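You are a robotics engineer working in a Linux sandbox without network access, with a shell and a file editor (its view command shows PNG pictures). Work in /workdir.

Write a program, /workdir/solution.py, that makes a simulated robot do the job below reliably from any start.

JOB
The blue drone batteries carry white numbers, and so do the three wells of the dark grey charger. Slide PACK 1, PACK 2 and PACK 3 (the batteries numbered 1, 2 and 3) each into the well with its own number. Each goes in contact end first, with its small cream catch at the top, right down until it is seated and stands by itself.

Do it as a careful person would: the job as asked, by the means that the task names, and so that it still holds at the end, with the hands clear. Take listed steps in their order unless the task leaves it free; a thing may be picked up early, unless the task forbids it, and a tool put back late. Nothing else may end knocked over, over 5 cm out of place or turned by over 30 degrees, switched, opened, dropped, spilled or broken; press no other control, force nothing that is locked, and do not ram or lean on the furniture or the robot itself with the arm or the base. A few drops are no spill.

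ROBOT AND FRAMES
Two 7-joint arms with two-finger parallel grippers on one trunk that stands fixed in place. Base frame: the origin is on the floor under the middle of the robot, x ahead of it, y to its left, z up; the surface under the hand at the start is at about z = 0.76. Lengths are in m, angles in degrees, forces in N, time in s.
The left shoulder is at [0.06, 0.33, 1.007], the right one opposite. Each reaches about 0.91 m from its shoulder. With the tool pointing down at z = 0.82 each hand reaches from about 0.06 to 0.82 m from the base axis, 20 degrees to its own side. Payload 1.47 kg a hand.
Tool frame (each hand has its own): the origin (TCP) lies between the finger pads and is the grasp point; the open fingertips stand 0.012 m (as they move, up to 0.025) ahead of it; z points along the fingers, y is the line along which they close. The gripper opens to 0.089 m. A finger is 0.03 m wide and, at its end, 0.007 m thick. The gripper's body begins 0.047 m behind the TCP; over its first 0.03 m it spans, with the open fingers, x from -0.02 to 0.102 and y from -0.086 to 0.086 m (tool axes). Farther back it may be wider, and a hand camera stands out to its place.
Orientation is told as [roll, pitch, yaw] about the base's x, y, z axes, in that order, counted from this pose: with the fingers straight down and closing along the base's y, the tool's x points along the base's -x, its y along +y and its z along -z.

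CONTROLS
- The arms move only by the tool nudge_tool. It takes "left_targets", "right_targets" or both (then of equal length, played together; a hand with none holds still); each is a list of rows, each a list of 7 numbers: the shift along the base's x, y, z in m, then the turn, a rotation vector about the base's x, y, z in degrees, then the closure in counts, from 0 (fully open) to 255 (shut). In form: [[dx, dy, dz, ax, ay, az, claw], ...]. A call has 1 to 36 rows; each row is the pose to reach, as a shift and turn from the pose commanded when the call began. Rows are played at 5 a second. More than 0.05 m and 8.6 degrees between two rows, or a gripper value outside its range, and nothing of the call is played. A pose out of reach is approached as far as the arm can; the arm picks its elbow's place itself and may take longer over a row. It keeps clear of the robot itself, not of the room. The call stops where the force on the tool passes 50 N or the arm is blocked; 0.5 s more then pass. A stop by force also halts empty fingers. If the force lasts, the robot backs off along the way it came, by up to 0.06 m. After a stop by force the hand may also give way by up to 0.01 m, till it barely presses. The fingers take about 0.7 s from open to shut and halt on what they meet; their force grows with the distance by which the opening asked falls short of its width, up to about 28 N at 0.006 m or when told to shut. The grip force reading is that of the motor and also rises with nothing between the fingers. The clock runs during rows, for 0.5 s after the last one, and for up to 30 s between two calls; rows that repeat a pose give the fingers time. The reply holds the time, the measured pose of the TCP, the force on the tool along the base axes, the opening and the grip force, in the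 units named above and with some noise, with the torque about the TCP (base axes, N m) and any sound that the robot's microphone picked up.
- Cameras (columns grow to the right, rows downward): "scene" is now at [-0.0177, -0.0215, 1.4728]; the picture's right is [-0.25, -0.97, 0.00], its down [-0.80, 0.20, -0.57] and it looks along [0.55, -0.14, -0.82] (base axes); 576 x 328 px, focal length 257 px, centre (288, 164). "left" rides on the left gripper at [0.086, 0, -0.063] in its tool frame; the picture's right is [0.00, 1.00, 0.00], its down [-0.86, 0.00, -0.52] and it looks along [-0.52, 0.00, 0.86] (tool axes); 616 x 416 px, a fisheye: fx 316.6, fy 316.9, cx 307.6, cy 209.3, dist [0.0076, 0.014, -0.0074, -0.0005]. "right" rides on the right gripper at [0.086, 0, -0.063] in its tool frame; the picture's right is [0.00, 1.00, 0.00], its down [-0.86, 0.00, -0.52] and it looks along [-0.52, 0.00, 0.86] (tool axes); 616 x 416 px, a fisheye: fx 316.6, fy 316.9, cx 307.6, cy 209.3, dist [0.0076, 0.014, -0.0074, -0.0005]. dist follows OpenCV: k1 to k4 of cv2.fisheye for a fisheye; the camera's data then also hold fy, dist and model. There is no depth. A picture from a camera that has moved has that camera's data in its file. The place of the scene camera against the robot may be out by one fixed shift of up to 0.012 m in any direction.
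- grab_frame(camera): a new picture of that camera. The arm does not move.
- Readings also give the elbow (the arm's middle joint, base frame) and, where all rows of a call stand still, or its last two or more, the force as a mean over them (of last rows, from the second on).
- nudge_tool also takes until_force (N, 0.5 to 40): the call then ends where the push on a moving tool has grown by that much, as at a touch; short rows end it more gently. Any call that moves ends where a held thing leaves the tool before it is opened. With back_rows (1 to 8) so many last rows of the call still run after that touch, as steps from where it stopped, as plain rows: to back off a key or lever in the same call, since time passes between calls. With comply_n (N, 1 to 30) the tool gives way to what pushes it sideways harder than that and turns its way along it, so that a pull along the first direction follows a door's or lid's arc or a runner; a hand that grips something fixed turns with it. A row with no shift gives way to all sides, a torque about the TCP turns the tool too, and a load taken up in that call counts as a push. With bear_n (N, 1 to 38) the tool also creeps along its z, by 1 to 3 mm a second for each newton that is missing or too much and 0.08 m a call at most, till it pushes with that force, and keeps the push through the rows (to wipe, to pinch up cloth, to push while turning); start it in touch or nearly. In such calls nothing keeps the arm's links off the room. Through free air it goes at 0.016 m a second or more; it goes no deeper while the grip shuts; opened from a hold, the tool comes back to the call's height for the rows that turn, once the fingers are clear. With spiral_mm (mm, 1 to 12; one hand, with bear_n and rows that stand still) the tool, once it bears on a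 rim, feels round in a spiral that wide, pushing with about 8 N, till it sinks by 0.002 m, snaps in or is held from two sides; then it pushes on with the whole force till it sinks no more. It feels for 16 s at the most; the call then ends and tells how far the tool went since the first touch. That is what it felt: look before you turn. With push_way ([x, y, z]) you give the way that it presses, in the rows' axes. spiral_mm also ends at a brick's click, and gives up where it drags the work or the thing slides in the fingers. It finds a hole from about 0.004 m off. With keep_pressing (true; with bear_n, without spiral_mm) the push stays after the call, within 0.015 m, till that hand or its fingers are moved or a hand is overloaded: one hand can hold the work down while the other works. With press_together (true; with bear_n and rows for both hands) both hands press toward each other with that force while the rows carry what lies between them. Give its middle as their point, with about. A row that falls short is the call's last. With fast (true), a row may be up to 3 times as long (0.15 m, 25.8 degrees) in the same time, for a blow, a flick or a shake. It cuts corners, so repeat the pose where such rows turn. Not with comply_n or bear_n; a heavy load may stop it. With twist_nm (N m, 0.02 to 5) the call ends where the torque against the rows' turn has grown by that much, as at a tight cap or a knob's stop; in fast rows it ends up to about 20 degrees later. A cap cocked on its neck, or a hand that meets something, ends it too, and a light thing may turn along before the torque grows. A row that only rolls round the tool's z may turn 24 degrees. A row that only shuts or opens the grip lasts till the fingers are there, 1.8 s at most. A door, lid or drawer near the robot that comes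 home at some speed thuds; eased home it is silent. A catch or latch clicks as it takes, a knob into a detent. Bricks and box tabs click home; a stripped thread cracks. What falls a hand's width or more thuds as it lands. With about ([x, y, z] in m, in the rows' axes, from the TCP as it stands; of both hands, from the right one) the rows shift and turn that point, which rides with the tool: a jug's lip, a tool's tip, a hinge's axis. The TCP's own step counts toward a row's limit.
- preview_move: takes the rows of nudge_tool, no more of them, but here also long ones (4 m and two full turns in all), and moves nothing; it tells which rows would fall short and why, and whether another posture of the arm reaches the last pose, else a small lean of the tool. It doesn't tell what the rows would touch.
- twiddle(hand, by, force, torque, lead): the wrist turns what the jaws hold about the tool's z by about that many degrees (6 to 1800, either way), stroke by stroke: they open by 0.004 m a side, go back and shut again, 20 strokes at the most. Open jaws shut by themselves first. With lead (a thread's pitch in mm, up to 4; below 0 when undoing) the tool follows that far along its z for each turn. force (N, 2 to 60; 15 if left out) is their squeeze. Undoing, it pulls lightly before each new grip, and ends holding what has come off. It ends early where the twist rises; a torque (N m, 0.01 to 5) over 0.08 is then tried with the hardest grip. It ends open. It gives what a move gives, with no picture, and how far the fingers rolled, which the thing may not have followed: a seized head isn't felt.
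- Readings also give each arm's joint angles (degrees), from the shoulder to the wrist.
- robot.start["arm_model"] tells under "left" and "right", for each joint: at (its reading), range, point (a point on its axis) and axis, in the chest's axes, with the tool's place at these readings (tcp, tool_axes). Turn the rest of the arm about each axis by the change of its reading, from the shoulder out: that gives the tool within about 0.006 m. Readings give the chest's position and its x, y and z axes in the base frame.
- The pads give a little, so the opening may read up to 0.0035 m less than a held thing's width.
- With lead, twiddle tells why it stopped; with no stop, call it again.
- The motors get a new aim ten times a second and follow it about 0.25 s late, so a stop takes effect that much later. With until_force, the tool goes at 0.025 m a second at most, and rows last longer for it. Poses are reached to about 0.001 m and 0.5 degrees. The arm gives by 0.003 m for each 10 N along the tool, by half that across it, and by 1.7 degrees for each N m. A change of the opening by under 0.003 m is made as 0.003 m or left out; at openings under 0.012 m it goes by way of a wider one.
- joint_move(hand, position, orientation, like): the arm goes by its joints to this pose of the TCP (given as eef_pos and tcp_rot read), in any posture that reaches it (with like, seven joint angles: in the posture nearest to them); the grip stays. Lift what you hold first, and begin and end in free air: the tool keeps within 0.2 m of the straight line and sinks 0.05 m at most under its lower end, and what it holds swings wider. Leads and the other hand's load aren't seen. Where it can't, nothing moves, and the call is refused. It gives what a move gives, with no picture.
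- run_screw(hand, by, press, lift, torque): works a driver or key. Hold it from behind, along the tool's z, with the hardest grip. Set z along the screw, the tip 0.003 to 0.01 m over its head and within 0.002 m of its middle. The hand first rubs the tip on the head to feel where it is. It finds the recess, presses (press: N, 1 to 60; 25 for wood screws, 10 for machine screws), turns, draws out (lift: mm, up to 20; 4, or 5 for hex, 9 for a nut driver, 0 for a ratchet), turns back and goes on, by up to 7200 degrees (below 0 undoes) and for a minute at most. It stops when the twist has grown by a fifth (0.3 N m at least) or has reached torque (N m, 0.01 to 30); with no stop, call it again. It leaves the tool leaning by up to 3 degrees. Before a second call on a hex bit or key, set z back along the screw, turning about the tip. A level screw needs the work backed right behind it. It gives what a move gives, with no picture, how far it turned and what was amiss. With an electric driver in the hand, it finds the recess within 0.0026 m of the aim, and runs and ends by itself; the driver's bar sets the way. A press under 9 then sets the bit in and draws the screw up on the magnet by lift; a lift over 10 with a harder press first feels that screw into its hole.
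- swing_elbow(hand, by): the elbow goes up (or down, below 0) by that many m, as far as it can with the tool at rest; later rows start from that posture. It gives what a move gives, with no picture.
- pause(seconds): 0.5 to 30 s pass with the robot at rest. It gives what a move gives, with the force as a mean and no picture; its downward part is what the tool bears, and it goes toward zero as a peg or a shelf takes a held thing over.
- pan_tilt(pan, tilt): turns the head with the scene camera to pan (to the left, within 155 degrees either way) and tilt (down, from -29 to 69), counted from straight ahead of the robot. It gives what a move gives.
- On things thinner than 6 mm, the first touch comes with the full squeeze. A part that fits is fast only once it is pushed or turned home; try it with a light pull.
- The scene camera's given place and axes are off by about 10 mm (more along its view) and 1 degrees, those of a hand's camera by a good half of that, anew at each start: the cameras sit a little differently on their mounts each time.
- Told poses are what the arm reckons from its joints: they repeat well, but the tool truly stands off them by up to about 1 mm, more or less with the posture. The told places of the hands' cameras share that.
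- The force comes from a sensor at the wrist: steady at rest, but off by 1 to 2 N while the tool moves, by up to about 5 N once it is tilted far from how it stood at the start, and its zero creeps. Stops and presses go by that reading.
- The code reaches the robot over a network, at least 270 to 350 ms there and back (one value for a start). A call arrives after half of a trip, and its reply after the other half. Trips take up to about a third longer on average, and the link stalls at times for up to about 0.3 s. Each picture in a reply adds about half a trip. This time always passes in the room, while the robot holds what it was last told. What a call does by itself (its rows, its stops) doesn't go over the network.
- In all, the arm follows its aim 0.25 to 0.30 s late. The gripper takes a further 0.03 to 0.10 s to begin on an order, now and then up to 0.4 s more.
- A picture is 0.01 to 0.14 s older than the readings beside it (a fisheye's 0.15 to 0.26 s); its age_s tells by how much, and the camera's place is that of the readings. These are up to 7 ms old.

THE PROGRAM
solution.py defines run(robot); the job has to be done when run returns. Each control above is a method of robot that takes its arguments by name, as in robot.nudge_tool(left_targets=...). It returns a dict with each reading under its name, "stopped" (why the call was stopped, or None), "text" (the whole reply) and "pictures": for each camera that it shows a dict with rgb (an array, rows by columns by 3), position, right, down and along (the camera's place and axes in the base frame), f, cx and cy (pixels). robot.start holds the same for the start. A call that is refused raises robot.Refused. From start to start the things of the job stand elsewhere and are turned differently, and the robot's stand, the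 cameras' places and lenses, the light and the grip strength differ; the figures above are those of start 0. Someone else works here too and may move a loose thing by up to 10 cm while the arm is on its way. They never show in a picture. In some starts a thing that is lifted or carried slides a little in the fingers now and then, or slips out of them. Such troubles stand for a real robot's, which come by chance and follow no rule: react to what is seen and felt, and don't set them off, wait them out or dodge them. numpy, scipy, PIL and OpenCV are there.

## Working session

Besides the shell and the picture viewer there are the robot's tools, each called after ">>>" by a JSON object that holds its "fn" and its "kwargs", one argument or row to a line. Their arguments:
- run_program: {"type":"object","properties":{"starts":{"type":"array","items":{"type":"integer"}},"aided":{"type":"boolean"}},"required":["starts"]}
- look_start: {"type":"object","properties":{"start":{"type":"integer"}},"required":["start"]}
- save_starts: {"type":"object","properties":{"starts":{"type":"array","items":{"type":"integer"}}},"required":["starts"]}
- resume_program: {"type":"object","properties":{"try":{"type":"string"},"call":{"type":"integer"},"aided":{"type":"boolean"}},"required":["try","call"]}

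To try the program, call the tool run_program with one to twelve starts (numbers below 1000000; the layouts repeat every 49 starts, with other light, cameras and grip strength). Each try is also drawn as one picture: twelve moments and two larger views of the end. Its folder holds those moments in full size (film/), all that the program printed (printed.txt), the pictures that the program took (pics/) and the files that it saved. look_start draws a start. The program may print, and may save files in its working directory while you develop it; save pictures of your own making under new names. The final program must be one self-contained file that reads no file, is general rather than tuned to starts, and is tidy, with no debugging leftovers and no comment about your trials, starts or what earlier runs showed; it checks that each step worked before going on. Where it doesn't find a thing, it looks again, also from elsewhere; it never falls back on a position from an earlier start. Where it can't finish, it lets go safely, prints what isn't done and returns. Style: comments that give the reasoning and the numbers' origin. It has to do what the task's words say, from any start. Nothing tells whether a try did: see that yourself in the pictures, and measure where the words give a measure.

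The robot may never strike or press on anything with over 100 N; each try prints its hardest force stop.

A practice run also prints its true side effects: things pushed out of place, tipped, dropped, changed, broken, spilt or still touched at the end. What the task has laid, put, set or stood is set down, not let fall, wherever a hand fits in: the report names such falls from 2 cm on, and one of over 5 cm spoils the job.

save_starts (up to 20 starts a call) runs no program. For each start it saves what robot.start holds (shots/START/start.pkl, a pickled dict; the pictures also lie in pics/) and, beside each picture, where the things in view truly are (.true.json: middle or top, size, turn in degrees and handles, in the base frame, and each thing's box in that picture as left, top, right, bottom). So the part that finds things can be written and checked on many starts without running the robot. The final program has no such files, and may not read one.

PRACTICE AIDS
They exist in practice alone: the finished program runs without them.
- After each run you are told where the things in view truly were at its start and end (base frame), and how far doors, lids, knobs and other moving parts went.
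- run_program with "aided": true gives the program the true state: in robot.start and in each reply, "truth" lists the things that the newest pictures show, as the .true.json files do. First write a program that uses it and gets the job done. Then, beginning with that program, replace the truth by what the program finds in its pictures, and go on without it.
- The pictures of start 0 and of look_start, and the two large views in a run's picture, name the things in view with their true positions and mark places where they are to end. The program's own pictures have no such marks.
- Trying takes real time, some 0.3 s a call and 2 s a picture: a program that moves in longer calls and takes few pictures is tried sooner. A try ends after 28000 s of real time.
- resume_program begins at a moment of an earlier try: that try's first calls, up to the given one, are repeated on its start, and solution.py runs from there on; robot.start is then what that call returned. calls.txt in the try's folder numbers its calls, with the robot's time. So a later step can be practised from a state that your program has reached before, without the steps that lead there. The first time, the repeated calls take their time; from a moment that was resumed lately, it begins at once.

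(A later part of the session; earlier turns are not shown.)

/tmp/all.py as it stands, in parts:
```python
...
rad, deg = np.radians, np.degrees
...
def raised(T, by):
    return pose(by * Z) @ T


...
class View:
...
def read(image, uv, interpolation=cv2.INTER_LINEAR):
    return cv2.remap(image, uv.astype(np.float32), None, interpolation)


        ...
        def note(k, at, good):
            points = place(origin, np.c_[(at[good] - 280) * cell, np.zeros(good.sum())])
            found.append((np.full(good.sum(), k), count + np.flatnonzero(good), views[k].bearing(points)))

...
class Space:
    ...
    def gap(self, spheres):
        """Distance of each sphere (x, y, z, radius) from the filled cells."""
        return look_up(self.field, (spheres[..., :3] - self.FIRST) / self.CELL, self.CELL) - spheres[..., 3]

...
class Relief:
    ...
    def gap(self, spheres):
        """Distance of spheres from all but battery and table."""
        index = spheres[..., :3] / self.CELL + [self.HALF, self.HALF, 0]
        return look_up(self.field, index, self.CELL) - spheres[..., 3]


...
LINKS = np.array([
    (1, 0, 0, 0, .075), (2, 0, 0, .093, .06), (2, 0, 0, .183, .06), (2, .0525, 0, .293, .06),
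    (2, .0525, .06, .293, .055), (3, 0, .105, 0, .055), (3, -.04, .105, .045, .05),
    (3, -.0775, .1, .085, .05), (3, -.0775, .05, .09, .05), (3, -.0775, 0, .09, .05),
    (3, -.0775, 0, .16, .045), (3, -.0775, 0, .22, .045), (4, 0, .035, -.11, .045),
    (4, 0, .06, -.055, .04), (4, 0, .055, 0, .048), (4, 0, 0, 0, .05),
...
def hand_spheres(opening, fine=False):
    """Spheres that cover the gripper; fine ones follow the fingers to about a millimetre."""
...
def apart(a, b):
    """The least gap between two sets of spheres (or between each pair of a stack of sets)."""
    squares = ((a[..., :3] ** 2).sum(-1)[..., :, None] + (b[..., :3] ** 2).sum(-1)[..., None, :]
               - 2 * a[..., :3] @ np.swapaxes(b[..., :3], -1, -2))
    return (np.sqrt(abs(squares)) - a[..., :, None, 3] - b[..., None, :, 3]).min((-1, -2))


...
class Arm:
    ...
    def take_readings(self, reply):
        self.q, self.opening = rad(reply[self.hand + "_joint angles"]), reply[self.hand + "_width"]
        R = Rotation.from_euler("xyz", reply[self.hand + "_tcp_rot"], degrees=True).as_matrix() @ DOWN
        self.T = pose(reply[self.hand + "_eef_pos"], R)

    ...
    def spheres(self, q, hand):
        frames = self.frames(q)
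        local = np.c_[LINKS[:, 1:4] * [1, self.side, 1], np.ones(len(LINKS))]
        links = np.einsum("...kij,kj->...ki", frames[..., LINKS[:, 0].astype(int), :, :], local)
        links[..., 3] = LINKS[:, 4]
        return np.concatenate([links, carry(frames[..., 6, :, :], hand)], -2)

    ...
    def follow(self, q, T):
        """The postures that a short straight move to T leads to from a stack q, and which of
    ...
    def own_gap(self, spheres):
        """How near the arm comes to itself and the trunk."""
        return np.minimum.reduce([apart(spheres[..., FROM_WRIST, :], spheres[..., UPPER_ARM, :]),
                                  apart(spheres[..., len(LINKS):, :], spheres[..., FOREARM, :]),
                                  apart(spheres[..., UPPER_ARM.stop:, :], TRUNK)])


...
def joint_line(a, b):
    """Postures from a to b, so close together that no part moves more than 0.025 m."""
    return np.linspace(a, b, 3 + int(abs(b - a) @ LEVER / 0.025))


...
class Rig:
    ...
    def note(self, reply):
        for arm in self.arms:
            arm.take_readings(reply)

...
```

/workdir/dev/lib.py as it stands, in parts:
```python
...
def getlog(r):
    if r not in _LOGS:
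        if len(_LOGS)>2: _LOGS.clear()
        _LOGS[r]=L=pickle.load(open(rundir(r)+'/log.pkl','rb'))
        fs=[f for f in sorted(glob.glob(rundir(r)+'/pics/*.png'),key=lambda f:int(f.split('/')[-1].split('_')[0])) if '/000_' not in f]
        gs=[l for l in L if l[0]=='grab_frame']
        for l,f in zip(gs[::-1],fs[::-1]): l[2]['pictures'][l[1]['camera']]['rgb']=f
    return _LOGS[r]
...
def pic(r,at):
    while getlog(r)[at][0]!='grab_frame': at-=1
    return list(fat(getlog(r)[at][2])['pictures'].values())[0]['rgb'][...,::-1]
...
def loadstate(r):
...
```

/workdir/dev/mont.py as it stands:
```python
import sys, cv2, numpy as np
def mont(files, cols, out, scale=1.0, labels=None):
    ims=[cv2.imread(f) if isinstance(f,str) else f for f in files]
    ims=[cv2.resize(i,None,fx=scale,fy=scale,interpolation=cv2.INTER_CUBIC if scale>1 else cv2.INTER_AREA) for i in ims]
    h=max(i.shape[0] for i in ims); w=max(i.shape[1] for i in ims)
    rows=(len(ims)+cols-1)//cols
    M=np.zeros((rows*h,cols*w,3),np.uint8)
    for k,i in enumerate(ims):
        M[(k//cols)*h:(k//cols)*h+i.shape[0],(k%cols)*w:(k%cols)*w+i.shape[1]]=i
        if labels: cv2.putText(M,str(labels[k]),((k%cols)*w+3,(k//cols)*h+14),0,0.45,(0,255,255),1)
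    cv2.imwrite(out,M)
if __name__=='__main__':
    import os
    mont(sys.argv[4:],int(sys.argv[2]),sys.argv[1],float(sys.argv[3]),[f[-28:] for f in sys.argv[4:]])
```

```bash
cd /workdir; python - <<'E'
exec(open('/workdir/dev/lib.py').read())
job=loadstate('018_start34_88'); L=getlog('018_start34')
arm=job.arms[1]
arm.take_readings(L[103][2])
S=arm.spheres(arm.q,hand_spheres(0.035))
g=job.space.gap(S)
for k in np.argsort(g)[:10]: print(k,S[k].round(3),round(g[k],4))
T=raised(arm.T,-0.028); q=arm.follow(arm.q[None],T)[0][0]
S2=arm.spheres(q,hand_spheres(0.035)); g=job.space.gap(S2); print('planned')
for k in np.argsort(g)[:8]: print(k,S2[k].round(3),round(g[k],4))
h=(job.space.solid*np.arange(33)).max(2)
i0=int((0.40-0.2)/0.01); j0=int((-0.26+1.1)/0.01)
print('    ',' '.join(f'{(j*0.01-1.1)*100:3.0f}' for j in range(j0+34,j0,-1)))
for i in range(i0+26,i0,-1): print(f'{0.2+i*0.01:.2f}',' '.join(f'{h[i,j]:3d}' for j in range(j0+34,j0,-1)))
job2=loadstate('018_start34_115');h=(job2.space.solid*np.arange(33)).max(2)
for i in range(i0+26,i0,-1): print(f'{0.2+i*0.01:.2f}',' '.join(f'{h[i,j]:3d}' for j in range(j0+34,j0,-1)))
for t in L[112][2].get('truth') or []: print(t.get('name'),t.get('middle'),t.get('size'),t.get('turn'))
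E
```

```text
36 [ 0.529 -0.066  0.835  0.016] 0.0036
37 [ 0.511 -0.078  0.847  0.018] 0.0037
35 [ 0.545 -0.061  0.828  0.014] 0.0131
18 [ 0.522 -0.095  0.852  0.022] 0.0158
38 [ 0.573 -0.041  0.809  0.016] 0.0162
39 [ 0.564 -0.054  0.818  0.016] 0.0205
33 [ 0.609 -0.065  0.809  0.016] 0.0233
34 [ 0.599 -0.079  0.819  0.016] 0.0328
21 [ 0.512 -0.131  0.872  0.037] 0.0349
30 [ 0.6   -0.099  0.828  0.014] 0.0396
planned
33 [ 0.609 -0.065  0.781  0.016] -0.0042
38 [ 0.574 -0.041  0.781  0.016] -0.0036
39 [ 0.564 -0.054  0.791  0.016] 0.0023
36 [ 0.529 -0.066  0.808  0.016] 0.0045
34 [ 0.599 -0.079  0.791  0.016] 0.0052
37 [ 0.511 -0.078  0.82   0.018] 0.0107
35 [ 0.545 -0.061  0.8    0.014] 0.0115
30 [ 0.6   -0.099  0.8    0.014] 0.0163
       8   7   6   5   4   3   2   1   0  -1  -2  -3  -4  -5  -6  -7  -8  -9 -10 -11 -12 -13 -14 -15 -16 -17 -18 -19 -20 -21 -22 -23 -24 -25
0.66   3   3   1   1   1   0   0   0   0   1   1   1   1   0   0   1   1   1   0   1   1   0   2   0   0   0   0   0   0   0   0   0   0   0
0.65   4   4   3   1   1   1   1   1   0   0   1   1   1   0   1   1   0   1   1   1   2   2   1   0   2   1   1   0   0   0   0   0   0   0
0.64   4   4   3   3   1   0   1   1   1   0   0   1   1   2   1   0   0   1   1   2   2   2   2   1   1   2   1   0   0   0   0   0   0   0
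0.63   4   4   4   4   3   0   0   1   1   0   0   0   1   1   0   0   1   1   1   1   1   2   3   3   1   0   0   0   0   0   0   0   0   0
0.62   4   4   4   4   3   0   0   0   1   0   0   0   1   1   0   1   1   1   1   2   1   1   1   1   2   0   0   0   0   0   0   0   0   0
0.61   4   4   4   4   3   2   0   0   0   0   0   0   0   1   1   1   1   1   1   1   1   1   1   1   1   0   0   0   0   0   0   0   0   0
0.60   4   4   3   3   3   2   0   0   0   0   1   0   1   0   0   0   1   1   0   1   1   1   1   0   0   0   0   0   0   0   0   0   0   0
0.59   4   3   2   0   1   0   0   0   0   0   0   0   0   0   0   1   1   1   1   1   0   1   1   0   0   0   0   0   0   0   0   0   0   0
0.58   4   2   0   0   0   0   0   0   1   0   0   1   0   0   0   1   1   1   1   1   0   0   0   0   0   0   0   0   0   0   0   0   0   0
0.57   2   0   0   0   0   0   0   0   1   1   0   0   1   0   0   1   0   0   1   0   0   0   0   0   0   0   0   0   0   0   0   0   0   0
0.56   0   0   0   0   0   0   1   1   1   2   1   2   2   1   1   0   1   0   1   0   0   0   0   0   0   0   0   0   0   0   0   0   0   0
0.55   0   0   0   0   0   0   0   2   2   2   2   2   2   1   0   1   1   1   0   0   0   0   0   0   0   0   0   0   0   0   0   0   0   0
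0.54   0   0   0   0   0   6   6   1   2   9  10  10   1   1   0   0   1   0   0   0   0   0   0   0   0   0   0   0   0   0   0   0   0   0
0.53   0   0   0   1   7   7   7  10  10  11  11  10   9   0   1   0   0   0   0   0   0   0   0   0   0   0   0   0   0   0   0   0   0   0
0.52   0   0   1   5  12   8   9  10  11  11  11  11  10   9   1   0   0   0   0   0   0   0   0   0   0   0   0   0   0   0   0   0   0   0
0.51   0   1   1   8   8   9  10  10  11  11  11  11  10  10  10   0   0   0   0   0   0   0   0   0   0   0   0   0   0   0   0   0   0   0
0.50   0   1   0   7   9  10  10  10  10  10  11  11  11  10  10   0   0   0   0   0   0   0   0   0   0   0   0   0   0   0   0   0   0   0
0.49   0   0   0   8  10  10  11  10  10  10  11  10  11   7  10   8   0   0   0   0   0   0   0   0   0   0   0   0   0   0   0   0   0   0
0.48   0   0   0  10  11  11  11  10  11  11  11   9   9   7   7   0   0   0   0   0   0   0   0   0   0   0   0   0   0   0   0   0   0   0
0.47   0   0   7  10  11  11  10  10  10  10  12   9   0   0   0   0   0   0   0   0   0   0   0   0   0   0   0   0   0   0   0   0   0   0
0.46   0   0   7  11  10  10  10  11  10   9   9   9   0   0   0   0   0   0   0   0   0   0   0   0   0   0   0   0   0   0   0   0   0   0
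0.45   0   0  11  11  11  11  11  11   9   9   9   3   0   0   0   0   0   0   0   0   0   0   0   0   0   0   0   0   0   0   0   0   0   0
0.44   0   0   1  12  11  11  11  10   9   4   1   0   0   0   0   0   0   0   0   0   0   0   0   0   0   0   0   0   0   0   0   0   0   0
0.43   0   0   2   1  12  11  10   4   3   4   1   0   0   0   0   0   0   0   0   0   0   0   0   0   0   0   0   0   0   0   0   0   0   0
0.42   1   1   1   1  12  12  11   0   0   0   0   0   0   0   0   0   0   0   0   0   0   0   0   0   0   0   0   0   0   0   0   0   0   0
0.41   1   0  32  31   2   3   3   0   0   0   0   0   0   0   0   0   0   0   0   0   0   0   0   0   0   0   0   0   0   0   0   0   0   0
0.66   3   3   1   0   1   0   0   0   0   0   0   0   0   0   0   0   0   0   1   1   1   0   2   0   0   2   0   1   1   0   0   0   0   0
0.65   4   4   3   1   0   1   1   0   0   0   0   0   0   0   0   0   0   1   1   1   2   2   1   0   0   1   1   1   0   0   0   0   0   0
0.64   4   4   3   3   0   0   1   1   1   0   2   0   0   0   0   0   0   1   2   2   1   1   2   1   1   0   1   0   0   0   0   0   0   0
0.63   4   4   4   4   3   0   0   0   0   2   2   2   0   0   0   0   0   1   1   1   1   2   2   0   0   0   0   0   0   0   0   0   0   0
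0.62   4   4   4   4   3   0   0   0   0   2   2   2   2   2   0   0   1   1   1   1   1   1   1   1   1   0   0   0   0   0   0   0   0   0
0.61   4   4   4   4   3   1   0   0   2   2   2   2   2   2   2   0   0   0   0   1   1   1   1   1   0   0   0   0   0   0   0   0   0   0
0.60   4   4   3   2   0   0   0   0   2   2   2   2   2   2   2   2   2   0   0   1   0   1   1   0   0   0   0   0   0   0   0   0   0   0
0.59   4   3   2   0   0   0   0   0   0   0   2   2   2   2   2   2   2   0   1   1   0   0   1   0   0   0   0   0   0   0   0   0   0   0
0.58   4   2   0   0   0   0   0   0   0   0   0   2   2   2   2   2   1   1   0   0   0   0   0   0   0   0   0   0   0   0   0   0   0   0
0.57   2   0   0   0   0   0   0   0   0   0   0   1   2   2   2   2   0   0   0   0   0   0   0   0   0   0   0   0   0   0   0   0   0   0
0.56   0   0   0   0   0   0   0   1   0   1   1   1   1   2   2   0   0   0   1   0   0   0   0   0   0   0   0   0   0   0   0   0   0   0
0.55   0   0   0   0   0   0   0   1   1   2   1   1   2   0   0   1   0   0   0   0   0   0   0   0   0   0   0   0   0   0   0   0   0   0
0.54   0   0   0   0   0   6   0   0   1   1  10  10   1   0   0   0   0   0   0   0   0   0   0   0   0   0   0   0   0   0   0   0   0   0
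0.53   0   0   0   1   7   7   7   2  10  11  11  10  10   0   0   0   0   0   0   0   0   0   0   0   0   0   0   0   0   0   0   0   0   0
0.52   0   0   1   1  12   8   9  10  11  11  11  11  10  10   0   0   0   0   0   0   0   0   0   0   0   0   0   0   0   0   0   0   0   0
0.51   0   1   1   8   8   9  10  10  11  11  11  11  10  10   0   0   0   0   0   0   0   0   0   0   0   0   0   0   0   0   0   0   0   0
0.50   0   1   0   7   9  10  10  10  10  10  11  11  11   9   0   0   0   0   0   0   0   0   0   0   0   0   0   0   0   0   0   0   0   0
0.49   0   0   0   8  10  10  11  10  10  10  11  10  11   7   0   0   0   0   0   0   0   0   0   0   0   0   0   0   0   0   0   0   0   0
0.48   0   0   0  10  11  11  11  10  11  11  11   9   7   7   0   0   0   0   0   0   0   0   0   0   0   0   0   0   0   0   0   0   0   0
0.47   0   0   7  10  11  11  10  10  10  10  12   9   0   0   0   0   0   0   0   0   0   0   0   0   0   0   0   0   0   0   0   0   0   0
0.46   0   0   7  11  10  10  10  11  10   9   9   3   0   0   0   0   0   0   0   0   0   0   0   0   0   0   0   0   0   0   0   0   0   0
0.45   0   0  11  11  11  11  11  11   9   9   3   3   0   0   0   0   0   0   0   0   0   0   0   0   0   0   0   0   0   0   0   0   0   0
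0.44   0   0   1  12  11  11  11  10   9   4   1   0   0   0   0   0   0   0   0   0   0   0   0   0   0   0   0   0   0   0   0   0   0   0
0.43   0   0   2   1  12  11  10   4   3   4   1   0   0   0   0   0   0   0   0   0   0   0   0   0   0   0   0   0   0   0   0   0   0   0
0.42   1   1   1   1  12  12  11   0   0   0   0   0   0   0   0   0   0   0   0   0   0   0   0   0   0   0   0   0   0   0   0   0   0   0
0.41   1   0  32  31   2   3   3   0   0   0   0   0   0   0   0   0   0   0   0   0   0   0   0   0   0   0   0   0   0   0   0   0   0   0
drone battery None [0.074, 0.035, 0.019] None
right charger well None [0.038, 0.021] None
middle charger well None [0.038, 0.021] None
drone battery None [0.074, 0.035, 0.019] None
left charger well None [0.038, 0.021] None
battery catch None None None
black phone None [0.072, 0.148, 0.009] None
battery charger plug None [0.036, 0.04, 0.043] None
propeller screw None [0.006, 0.003, 0.004] None
propeller screw None [0.006, 0.003, 0.004] None
screw dish None [0.085, 0.083, 0.03] None
printed propeller packet None [0.084, 0.042, 0.01] None
propeller screw None [0.006, 0.003, 0.004] None
battery charger cord None None None
dotted left-hand green-tipped propeller None [0.058, 0.015, 0.004] None
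battery charger None [0.17, 0.107, 0.038] None
```

```bash
cd /workdir; python - <<'E'
exec(open('/workdir/dev/lib.py').read())
L=getlog('018_start39')
job=loadstate('018_start39_248'); arm=job.arms[0]
for i in range(252,290):
    n,kw,r=L[i]
    if isinstance(r,str): print(i,n,'REF',np.round(kw['position'],3),np.round(kw['like'])); continue
    if n=='grab_frame': continue
    job.note(r)
    S=arm.spheres(arm.q,hand_spheres(arm.opening)); o=job.arms[1]; O=o.spheres(o.q,hand_spheres(o.opening))
    print(i,n,kw.get('hand'),r.get('left_eef_pos'),r.get('left_tcp_rot'),np.round(r.get('left_joint angles')),'own',round(float(arm.own_gap(S)),3),'other',round(float(apart(S,O)),3),r.get('right_eef_pos'),(r.get('stopped') or '')[:100], [l[:200] for l in r['text'].split('\n') if 'short' in l or 'clear' in l or 'reach' in l])
E
```

```text
252 nudge_tool None [0.3533, -0.2091, 0.846] [-0.2, 37.6, -173.7] [ 63.  33.  11.  99. -55.  56. 114.] own 0.1 other 0.055 [0.3691, -0.5902, 1.1587]  []
254 nudge_tool None [0.3536, -0.2117, 0.8161] [0.2, 37.4, -173.2] [ 64.  36.  10.  98. -57.  54. 117.] own 0.089 other 0.052 [0.3691, -0.5902, 1.1587]  []
255 nudge_tool None [0.3545, -0.2096, 0.7847] [0.1, 37.4, -172.7] [ 64.  40.   9.  98. -59.  52. 120.] own 0.075 other 0.055 [0.3691, -0.5902, 1.1587]  []
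257 nudge_tool None [0.3545, -0.2096, 0.7851] [0.1, 37.4, -172.7] [ 64.  40.   9.  98. -58.  52. 120.] own 0.076 other 0.055 [0.3691, -0.5902, 1.1587]  []
258 nudge_tool None [0.3546, -0.2095, 0.8447] [0.2, 37.4, -172.6] [ 63.  33.  11.  98. -55.  56. 114.] own 0.101 other 0.056 [0.3691, -0.5902, 1.1587]  []
259 joint_move REF [ 0.323 -0.198  0.855] [ 59.  27.  19. 111. -73.  54.  31.]
260 joint_move left [0.3407, -0.2026, 0.8489] [-32.2, 27.7, 128.1] [ 61.  30.  14. 104. -63.  55.  72.] own 0.088 other 0.047 [0.3691, -0.5902, 1.1587]  []
261 joint_move REF [ 0.323 -0.198  0.855] [ 59.  27.  19. 111. -73.  54.  31.]
262 joint_move left [0.3329, -0.2002, 0.852] [-41.4, 15.0, 105.1] [ 61.  28.  16. 107. -67.  54.  52.] own 0.089 other 0.045 [0.3691, -0.5902, 1.1587]  []
263 joint_move REF [ 0.323 -0.198  0.855] [ 59.  27.  19. 111. -73.  54.  31.]
264 joint_move left [0.3281, -0.1988, 0.8533] [-44.2, 7.6, 94.7] [ 60.  27.  17. 109. -70.  54.  41.] own 0.091 other 0.046 [0.3691, -0.5902, 1.1587]  []
265 joint_move REF [ 0.323 -0.198  0.855] [ 59.  27.  19. 111. -73.  54.  31.]
266 joint_move REF [ 0.326 -0.198  0.854] [ 60.  27.  18. 110. -71.  54.  36.]
267 nudge_tool None [0.3282, -0.199, 0.8531] [-44.2, 7.1, 94.2] [ 60.  27.  17. 109. -70.  54.  41.] own 0.091 other 0.045 [0.3691, -0.5902, 1.1587]  ['left hand out of reach, approached as far as the arm can: row 2 (row 2: the arm would meet the other arm; short by 0.002 m and 6.0 degrees)']
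268 joint_move REF [ 0.323 -0.198  0.855] [ 59.  27.  19. 111. -73.  54.  31.]
269 nudge_tool None [0.3282, -0.199, 0.8532] [-44.2, 7.1, 94.2] [ 60.  27.  17. 109. -70.  54.  41.] own 0.091 other 0.045 [0.3691, -0.5902, 1.1587]  ['left hand out of reach, approached as far as the arm can: row 1 (row 1: the arm would meet the other arm; short by 0.002 m and 4.0 degrees)']
270 joint_move REF [ 0.339 -0.196  0.878] [ 57.  27.  24. 116. -97.  66. -67.]
271 joint_move REF [ 0.336 -0.191  0.861] [ 59.  27.  20. 113. -83.  60. -13.]
272 joint_move REF [ 0.332 -0.193  0.856] [ 60.  27.  19. 111. -77.  57.  14.]
273 joint_move REF [ 0.33  -0.196  0.854] [ 60.  27.  18. 110. -73.  55.  27.]
274 joint_move REF [ 0.329 -0.197  0.853] [ 60.  27.  17. 110. -71.  55.  34.]
275 nudge_tool None [0.3282, -0.199, 0.8532] [-44.2, 7.1, 94.2] [ 60.  27.  17. 109. -70.  54.  41.] own 0.091 other 0.045 [0.3691, -0.5902, 1.1587]  ['left hand out of reach, approached as far as the arm can: row 1 (row 1: the arm would meet the other arm; short by 0.001 m and 4.0 degrees)']
276 joint_move REF [ 0.33  -0.196  0.854] [ 60.  27.  18. 110. -73.  55.  27.]
277 nudge_tool None [0.3282, -0.199, 0.8532] [-44.2, 7.1, 94.2] [ 60.  27.  17. 109. -70.  54.  41.] own 0.091 other 0.045 [0.3691, -0.5902, 1.1587]  ['left hand out of reach, approached as far as the arm can: row 1 (row 1: the arm would meet the other arm; short by 0.001 m and 4.0 degrees)']
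278 joint_move REF [ 0.332 -0.193  0.856] [ 60.  27.  19. 111. -77.  57.  14.]
279 joint_move REF [ 0.33  -0.196  0.854] [ 60.  27.  18. 110. -73.  55.  27.]
280 nudge_tool None [0.3282, -0.199, 0.8532] [-44.2, 7.1, 94.2] [ 60.  27.  17. 109. -70.  54.  41.] own 0.091 other 0.045 [0.3691, -0.5902, 1.1587]  ['left hand out of reach, approached as far as the arm can: row 1 (row 1: the arm would meet the other arm; short by 0.001 m and 4.0 degrees)']
281 joint_move REF [ 0.332 -0.193  0.856] [ 60.  27.  19. 111. -77.  57.  14.]
282 nudge_tool None [0.3282, -0.199, 0.8532] [-44.2, 7.1, 94.2] [ 60.  27.  17. 109. -70.  54.  41.] own 0.091 other 0.045 [0.3691, -0.5902, 1.1587]  ['left hand out of reach, approached as far as the arm can: row 1 (row 1: the arm would meet the other arm; short by 0.001 m and 5.0 degrees)']
283 joint_move REF [ 0.331 -0.204  0.839] [  62.   23.    7.  127. -147.   42.  -72.]
284 joint_move left [0.3572, -0.21, 0.8627] [-41.2, -53.2, 24.5] [  60.   25.   13.  118. -108.   49.  -16.] own 0.099 other 0.104 [0.3691, -0.5901, 1.1587]  []
285 joint_move left [0.3306, -0.2037, 0.8392] [63.1, -34.1, -120.0] [  62.   23.    6.  127. -147.   42.  -72.] own 0.097 other 0.151 [0.3691, -0.5902, 1.1587]  []
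287 nudge_tool None [0.3304, -0.2039, 0.8391] [63.1, -34.2, -119.9] [  62.   23.    6.  127. -147.   42.  -72.] own 0.097 other 0.15 [0.3691, -0.5902, 1.1587]  []
288 nudge_tool None [0.3304, -0.2039, 0.8391] [63.1, -34.2, -119.9] [  62.   23.    6.  127. -147.   42.  -72.] own 0.097 other 0.15 [0.3691, -0.5902, 1.1587]  []
289 joint_move right [0.3305, -0.2039, 0.8391] [63.1, -34.2, -119.9] [  62.   23.    6.  127. -147.   42.  -72.] own 0.097 other 0.03 [0.3989, -0.2504, 0.8951]  []
```

```bash
cd /workdir; python - <<'E'
exec(open('/workdir/dev/lib.py').read())
import os,re
A=[Arm('left'),Arm('right')]
for d in sorted(glob.glob('runs/01[5-8]_*')):
    try: L=pickle.load(open(d+'/log.pkl','rb'))
    except Exception: continue
    last=None;nref=0
    for i,(n,kw,r) in enumerate(L):
        if isinstance(r,str): nref+=1; continue
        if n=='grab_frame': continue
        m=[l for l in r['text'].split('\n') if 'out of reach' in l]
        if m:
            for a in A: a.take_readings(r)
            S,O=[a.spheres(a.q,hand_spheres(a.opening)) for a in A]
            D=cdist(S[:,:3],O[:,:3])-S[:,3:]-O[:,3]
            k=np.unravel_index(D.argmin(),D.shape)
            s=(m[0][:5],re.findall(r'\((.*?);',m[0])[:1],int(k[0]),int(k[1]),round(float(D.min()),3))
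            if s[2:]!=last: print(d[5:],i,s,S[k[0]].round(2),O[k[1]].round(2),[round(float(a.own_gap(x)),3) for a,x in zip(A,(S,O))])
            last=s[2:]
    if nref>2: print(d,'refusals',nref)
E
```

```text
runs/015_start23 refusals 3
015_start39 92 ('right', ['row 2: the arm is stretched'], 0, 3, 0.462) [0.06 0.33 1.01 0.08] [ 0.32 -0.2   1.06  0.06] [0.105, 0.092]
015_start39 94 ('right', ['row 2: the arm is stretched'], 0, 3, 0.461) [0.06 0.33 1.01 0.08] [ 0.32 -0.2   1.07  0.06] [0.105, 0.093]
015_start39 96 ('right', ['row 2: the arm is stretched'], 0, 3, 0.463) [0.06 0.33 1.01 0.08] [ 0.33 -0.2   1.05  0.06] [0.105, 0.093]
015_start39 100 ('right', ['row 1: the arm is stretched'], 0, 3, 0.462) [0.06 0.33 1.01 0.08] [ 0.32 -0.2   1.06  0.06] [0.105, 0.094]
015_start39 103 ('right', ['row 1: the arm is stretched'], 0, 3, 0.461) [0.06 0.33 1.01 0.08] [ 0.32 -0.2   1.06  0.06] [0.105, 0.094]
015_start39 104 ('right', ['row 1: the arm is stretched'], 0, 3, 0.463) [0.06 0.33 1.01 0.08] [ 0.33 -0.2   1.04  0.06] [0.105, 0.093]
015_start39 105 ('right', ['row 6: the arm is stretched'], 0, 3, 0.465) [0.06 0.33 1.01 0.08] [ 0.33 -0.21  1.03  0.06] [0.105, 0.093]
015_start39 108 ('right', ['row 6: the arm is stretched'], 0, 3, 0.464) [0.06 0.33 1.01 0.08] [ 0.33 -0.2   1.03  0.06] [0.105, 0.093]
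015_start39 114 ('right', ['row 4: the arm is stretched'], 0, 3, 0.462) [0.06 0.33 1.01 0.08] [ 0.33 -0.2   1.04  0.06] [0.105, 0.093]
015_start39 122 ('right', ['row 3: the arm is stretched'], 0, 3, 0.463) [0.06 0.33 1.01 0.08] [ 0.33 -0.2   1.04  0.06] [0.105, 0.093]
015_start39 123 ('right', ['row 1: the arm is stretched'], 0, 3, 0.462) [0.06 0.33 1.01 0.08] [ 0.33 -0.2   1.05  0.06] [0.105, 0.094]
015_start39 124 ('right', ['row 1: the arm is stretched'], 0, 3, 0.463) [0.06 0.33 1.01 0.08] [ 0.33 -0.2   1.04  0.06] [0.105, 0.094]
015_start39 125 ('right', ['row 3: the arm is stretched'], 0, 3, 0.464) [0.06 0.33 1.01 0.08] [ 0.33 -0.2   1.03  0.06] [0.105, 0.093]
015_start39 129 ('right', ['row 1: the arm is stretched'], 0, 3, 0.463) [0.06 0.33 1.01 0.08] [ 0.33 -0.2   1.03  0.06] [0.105, 0.093]
runs/016_start27 refusals 3
017_start38 88 ('left ', ['row 1: the arm would meet the other arm'], 16, 2, 0.047) [ 0.2  -0.22  1.13  0.05] [ 0.17 -0.37  1.15  0.06] [0.073, 0.072]
runs/017_start38 refusals 7
runs/017_start46 refusals 9
runs/017_start48 refusals 4
runs/018_start31 refusals 3
runs/018_start36 refusals 3
018_start39 267 ('left ', ['row 2: the arm would meet the other arm'], 16, 0, 0.045) [ 0.15 -0.19  1.03  0.05] [ 0.06 -0.33  1.01  0.08] [0.091, 0.106]
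runs/018_start39 refusals 17
runs/018_start6 refusals 3
```

```bash
cd /workdir; python - <<'E'
exec(open('/workdir/dev/lib.py').read())
A=[Arm('left'),Arm('right')];N=len(LINKS);R=[]
for d in sorted(glob.glob('runs/01[5-8]_*')):
    try: L=pickle.load(open(d+'/log.pkl','rb'))
    except Exception: continue
    for i,(n,kw,r) in enumerate(L):
        if isinstance(r,str):
            for a in A: a.take_readings(lastr)
            a=A[kw['hand']=='right'];o=A[kw['hand']!='right']
            q=joint_line(a.q,rad(kw['like']));S=a.spheres(q,hand_spheres(a.opening));O=o.spheres(o.q,hand_spheres(o.opening))
            if d[5:] not in('018_start39','017_start38'): print(d[5:],i,r[:30],'ll %.3f hl %.3f lh %.3f own %.3f'%(apart(S[:,:N],O[:N]).min(),apart(S[:,N:],O[:N]).min(),apart(S[:,:N],O[N:]).min(),a.own_gap(S).min()),deg(abs(q[-1]-q[0])).round())
            continue
        if n=='grab_frame': continue
        lastr=r
        for a in A: a.take_readings(r)
        S,O=[a.spheres(a.q,hand_spheres(a.opening)) for a in A]
        R.append((apart(S[:N],O[:N]),min(apart(S[N:],O[:N]),apart(S[:N],O[N:])),min(a.own_gap(x) for a,x in zip(A,(S,O)))))
R=np.array(R);print(np.sort(R,0)[[0,3,10,30,100,300]].round(3))
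E
```

```text
015_start13 135 it found no way there; nothing ll 0.365 hl 0.326 lh 0.482 own 0.090 [ 9. 15.  7.  8. 49. 40. 33.]
015_start17 84 it found no way there; nothing ll 0.440 hl 0.398 lh 0.482 own 0.092 [17. 16. 23.  3. 61.  3. 78.]
015_start18 199 it found no way there; nothing ll 0.464 hl 0.498 lh 0.454 own 0.089 [  1.  24.   8.  26.  58.  33. 106.]
015_start18 200 it found no way there; nothing ll 0.466 hl 0.530 lh 0.520 own 0.097 [ 1. 12.  4. 13. 29. 17. 53.]
015_start21 111 it found no way there; nothing ll 0.436 hl 0.468 lh 0.541 own 0.081 [ 10.  16.  14.  47.  92.  19. 121.]
015_start22 211 it found no way there; nothing ll 0.387 hl 0.382 lh 0.333 own 0.086 [16. 25.  2. 11. 69. 79. 17.]
015_start23 131 it found no way there; nothing ll 0.131 hl 0.138 lh 0.260 own 0.032 [  2.   9.  62.  13.  88.  94. 164.]
015_start23 132 it found no way there; nothing ll 0.131 hl 0.138 lh 0.260 own 0.079 [ 1.  4. 31.  6. 44. 47. 82.]
015_start23 134 it found no way there; nothing ll 0.205 hl 0.194 lh 0.296 own 0.079 [ 0.  2. 15.  4. 23. 23. 42.]
015_start31 124 it found no way there; nothing ll 0.510 hl 0.506 lh 0.606 own 0.084 [  5.  24.   3.   9.  28.  62. 193.]
015_start31 176 it found no way there; nothing ll 0.510 hl 0.480 lh 0.569 own 0.089 [ 22.  22.  26.  21.  26.  63. 127.]
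015_start39 131 it found no way there; nothing ll 0.454 hl 0.486 lh 0.565 own 0.073 [ 5. 16.  2. 12. 17. 27. 27.]
015_start39 207 it found no way there; nothing ll 0.416 hl 0.509 lh 0.474 own 0.104 [  9.   3.  35.   3. 149.  29.  24.]
015_start6 330 it found no way there; nothing ll 0.394 hl 0.550 lh 0.493 own 0.092 [21.  6. 21. 17. 69. 13. 25.]
016_start24 116 it found no way there; nothing ll 0.426 hl 0.465 lh 0.656 own 0.071 [  2.  60.  46.  10.   8.  92. 138.]
016_start25 188 it found no way there; nothing ll 0.439 hl 0.458 lh 0.583 own 0.074 [  8.  19.   3.  20.  63.  65. 123.]
016_start25 190 it found no way there; nothing ll 0.439 hl 0.458 lh 0.583 own 0.074 [ 5. 10.  3. 10. 30. 32. 62.]
016_start26 134 it found no way there; nothing ll 0.510 hl 0.672 lh 0.819 own 0.106 [52. 16. 37.  4. 43.  5. 17.]
016_start26 248 it found no way there; nothing ll 0.510 hl 0.544 lh 0.553 own 0.074 [ 4.  2. 15.  9. 34. 51. 12.]
016_start27 164 it found no way there; nothing ll 0.199 hl 0.109 lh 0.271 own 0.088 [41. 28. 50. 25. 88. 27. 69.]
016_start27 223 it found no way there; nothing ll 0.510 hl 0.633 lh 0.595 own 0.093 [  9.   1.  43.  30. 108.   3. 101.]
016_start27 241 it found no way there; nothing ll 0.480 hl 0.591 lh 0.651 own 0.102 [ 7. 23.  8. 11. 64. 22. 62.]
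016_start28 104 it found no way there; nothing ll 0.421 hl 0.420 lh 0.505 own 0.079 [ 2.  5. 19.  1. 40. 48.  0.]
016_start29 153 it found no way there; nothing ll 0.252 hl 0.190 lh 0.424 own 0.086 [18. 18. 13.  4. 44. 45. 15.]
016_start29 154 it found no way there; nothing ll 0.252 hl 0.190 lh 0.433 own 0.086 [ 9.  9.  6.  2. 22. 22.  8.]
016_start30 145 it found no way there; nothing ll 0.446 hl 0.706 lh 0.756 own 0.092 [18. 23. 15.  3. 12. 11. 96.]
016_start30 212 it found no way there; nothing ll 0.479 hl 0.675 lh 0.689 own 0.091 [12. 12. 27. 27. 41. 12. 59.]
016_start35 192 it found no way there; nothing ll 0.433 hl 0.372 lh 0.443 own 0.071 [  1.   5.  28.  34.  50. 109.  12.]
017_start41 179 it found no way there; nothing ll 0.491 hl 0.565 lh 0.589 own 0.075 [ 47.  16.  23.   7.  44.  41. 172.]
017_start42 132 it found no way there; nothing ll 0.396 hl 0.490 lh 0.516 own 0.079 [21.  2.  3. 18. 49. 52. 30.]
017_start43 198 it found no way there; nothing ll 0.411 hl 0.516 lh 0.546 own 0.070 [ 25.  17.  13.  15.  31.  67. 212.]
017_start46 123 it found no way there; nothing ll 0.006 hl 0.094 lh 0.200 own 0.086 [ 3.  7.  2.  8.  4. 10. 14.]
017_start46 125 it found no way there; nothing ll 0.006 hl 0.094 lh 0.205 own 0.086 [1. 4. 2. 4. 2. 5. 7.]
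017_start46 127 it found no way there; nothing ll 0.006 hl 0.096 lh 0.209 own 0.086 [0. 2. 1. 2. 1. 3. 3.]
017_start46 128 it found no way there; nothing ll 0.008 hl 0.096 lh 0.209 own 0.088 [0. 1. 1. 1. 1. 1. 2.]
017_start46 129 it found no way there; nothing ll 0.009 hl 0.096 lh 0.209 own 0.089 [0. 0. 0. 0. 0. 1. 1.]
017_start46 131 it found no way there; nothing ll 0.008 hl 0.097 lh 0.211 own 0.070 [ 7.  1. 11.  1.  8.  5.  2.]
017_start46 133 it found no way there; nothing ll 0.006 hl 0.097 lh 0.211 own 0.051 [13.  4. 21.  2. 18.  9.  5.]
017_start46 134 it found no way there; nothing ll 0.014 hl 0.097 lh 0.211 own 0.051 [ 6.  2. 10.  1.  9.  5.  3.]
017_start46 136 it found no way there; nothing ll 0.006 hl 0.100 lh 0.211 own 0.052 [13.  4. 20.  2. 17.  9.  6.]
017_start48 156 it found no way there; nothing ll 0.471 hl 0.658 lh 0.824 own 0.084 [ 3. 22.  1. 17. 42. 46.  3.]
017_start48 256 it found no way there; nothing ll 0.452 hl 0.480 lh 0.565 own 0.089 [15. 10.  2.  4. 63. 65. 93.]
017_start48 259 it found no way there; nothing ll 0.288 hl 0.354 lh 0.406 own 0.047 [16. 11.  1.  4. 66. 64. 95.]
017_start48 260 it found no way there; nothing ll 0.371 hl 0.463 lh 0.477 own 0.074 [ 8.  5.  1.  2. 33. 32. 48.]
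018_start31 160 it found no way there; nothing ll 0.510 hl 0.542 lh 0.542 own 0.084 [ 62.  41.  28.  18.  14.  33. 262.]
018_start31 161 it found no way there; nothing ll 0.510 hl 0.542 lh 0.542 own 0.091 [ 31.  21.  14.   9.   7.  16. 131.]
018_start31 164 it found no way there; nothing ll 0.510 hl 0.711 lh 0.720 own 0.084 [ 31.  20.  15.   9.   7.  16. 131.]
018_start36 160 it found no way there; nothing ll 0.469 hl 0.536 lh 0.667 own 0.076 [ 2. 16. 10. 26. 75. 68.  7.]
018_start36 162 it found no way there; nothing ll 0.469 hl 0.536 lh 0.667 own 0.076 [ 0.  8.  6. 12. 40. 34.  5.]
018_start36 230 it found no way there; nothing ll 0.510 hl 0.535 lh 0.608 own 0.082 [ 6. 14.  7. 10. 50. 42. 21.]
018_start6 136 it found no way there; nothing ll 0.271 hl 0.299 lh 0.422 own 0.049 [14.  2. 50. 53. 20. 93. 74.]
018_start6 206 it found no way there; nothing ll 0.478 hl 0.473 lh 0.558 own 0.089 [  9.   8.  28.  27. 140.  17. 121.]
018_start6 208 it found no way there; nothing ll 0.478 hl 0.473 lh 0.558 own 0.089 [ 5.  4. 14. 13. 70.  8. 60.]
[[0.01  0.038 0.013]
 [0.016 0.044 0.021]
 [0.039 0.046 0.023]
 [0.05  0.059 0.037]
 [0.078 0.092 0.052]
 [0.15  0.123 0.065]]
```

```bash
cd /workdir; python - <<'E'
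exec(open('/workdir/dev/lib.py').read())
L=getlog('018_start39');last=None
for i,(n,kw,r) in enumerate(L):
    if isinstance(r,str): continue
    for t in r.get('truth') or []:
        if 'rear left drone motor' in t.get('name',''):
            s={k:v for k,v in t.items() if k not in('box','boxes','name')}
            s=str(s)[:200]
            if s!=last: print(i,s)
            last=s
mont([pic('018_start39',a) for a in (76,82,85,149,156,167)],3,'v/a.png',0.9)
E
```

```text
0 {'centre': [0.681, 0.332, 0.794], 'moves': 'turns', 'axis': [0.0, 0.0, 1.0], 'pivot': [0.681, 0.332, 0.798], 'now': -0.0, 'shut_open': [0.0, 360.0]}
158 {'centre': [0.681, 0.332, 0.794], 'moves': 'turns', 'axis': [0.0, 0.0, 1.0], 'pivot': [0.681, 0.332, 0.798], 'now': -1.3, 'shut_open': [0.0, 360.0]}
159 {'centre': [0.681, 0.333, 0.794], 'moves': 'turns', 'axis': [0.0, 0.0, 1.0], 'pivot': [0.681, 0.333, 0.798], 'now': -36.6, 'shut_open': [0.0, 360.0]}
```

View /workdir/v/a.png

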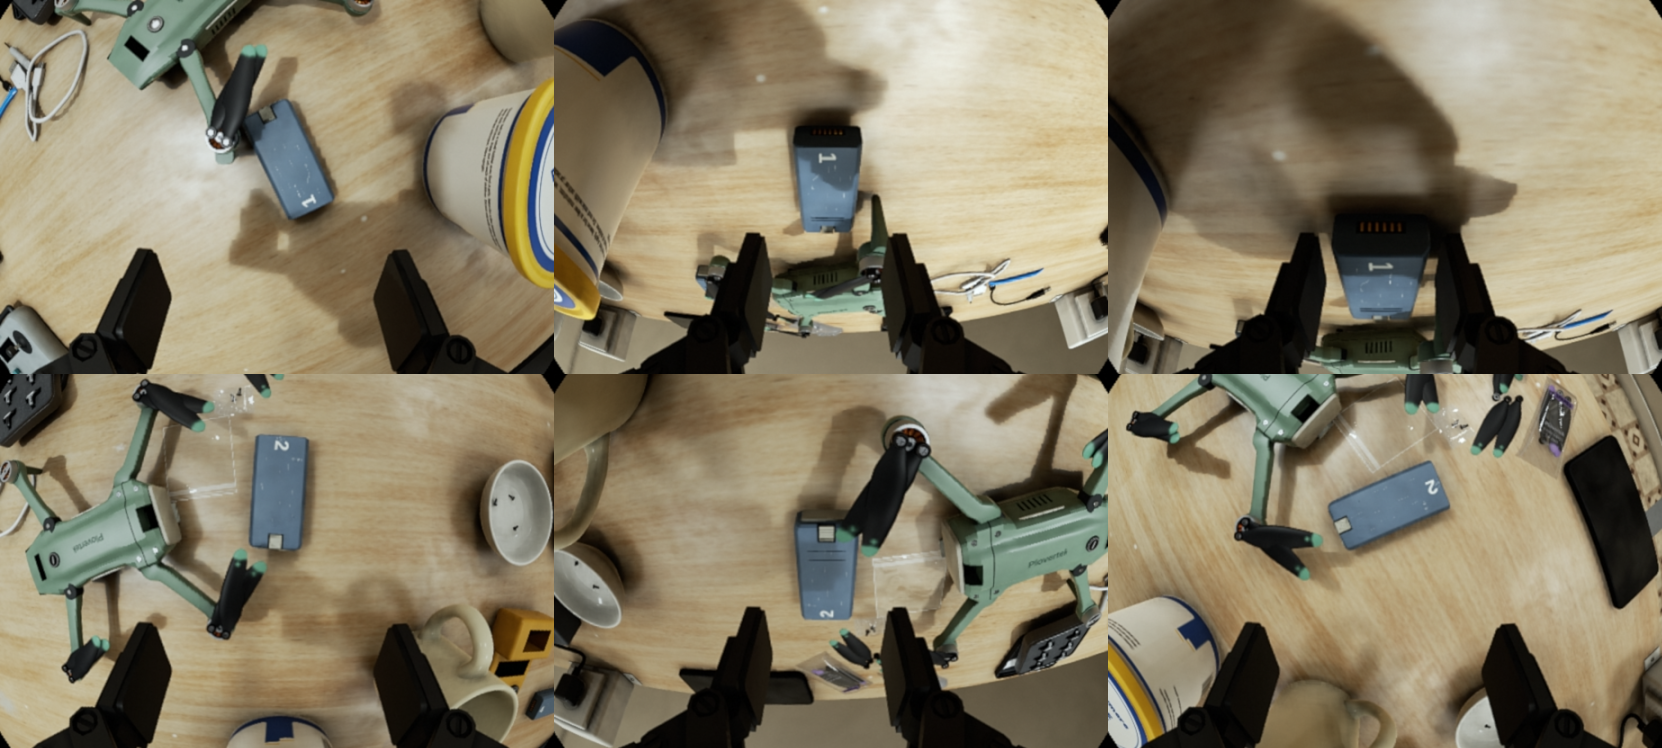

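```bash
cd /workdir; cat dev/t_plan.py; python dev/t_plan.py 018_start39_150
```

```text
exec(open('/workdir/dev/lib.py').read())
ims=[]
for n in sys.argv[1:]:
    f=n
    job,T,number,views,relief=planstate(f);t=time.process_time();job.bumps=[]
    G=table_grips(T,relief);t1=time.process_time();tk={a:job.takings(a,number) for a in job.arms};p=job.plan_pick(T,G,number,tk)
    print(n,len(G),relief.way_out,p and f"{p.arm.hand} cost {p.cost:.1f} fin {p.finish:.1f} open {p.opening:.4f} {gs(p.grip)} gap {1e3*relief.gap(carry(inv(ground_under(T)[0])@T@p.grip,hand_spheres(p.opening,True))).min():.1f} area {contact(p.grip,closing_axis(p.grip))}",round(t1-t,1),round(time.process_time()-t1,1))
    ims.append(reliefpic(T,relief,views,p))
mont(ims,4,'v/a.png')
018_start39_150 17799 [0. 0. 0.] left cost 5.1 fin 3.9 open 0.0490 p[19. -0. 22.] z[-0.13  0.   -0.99] gap 4.8 area 252.0 1.0 0.5
```

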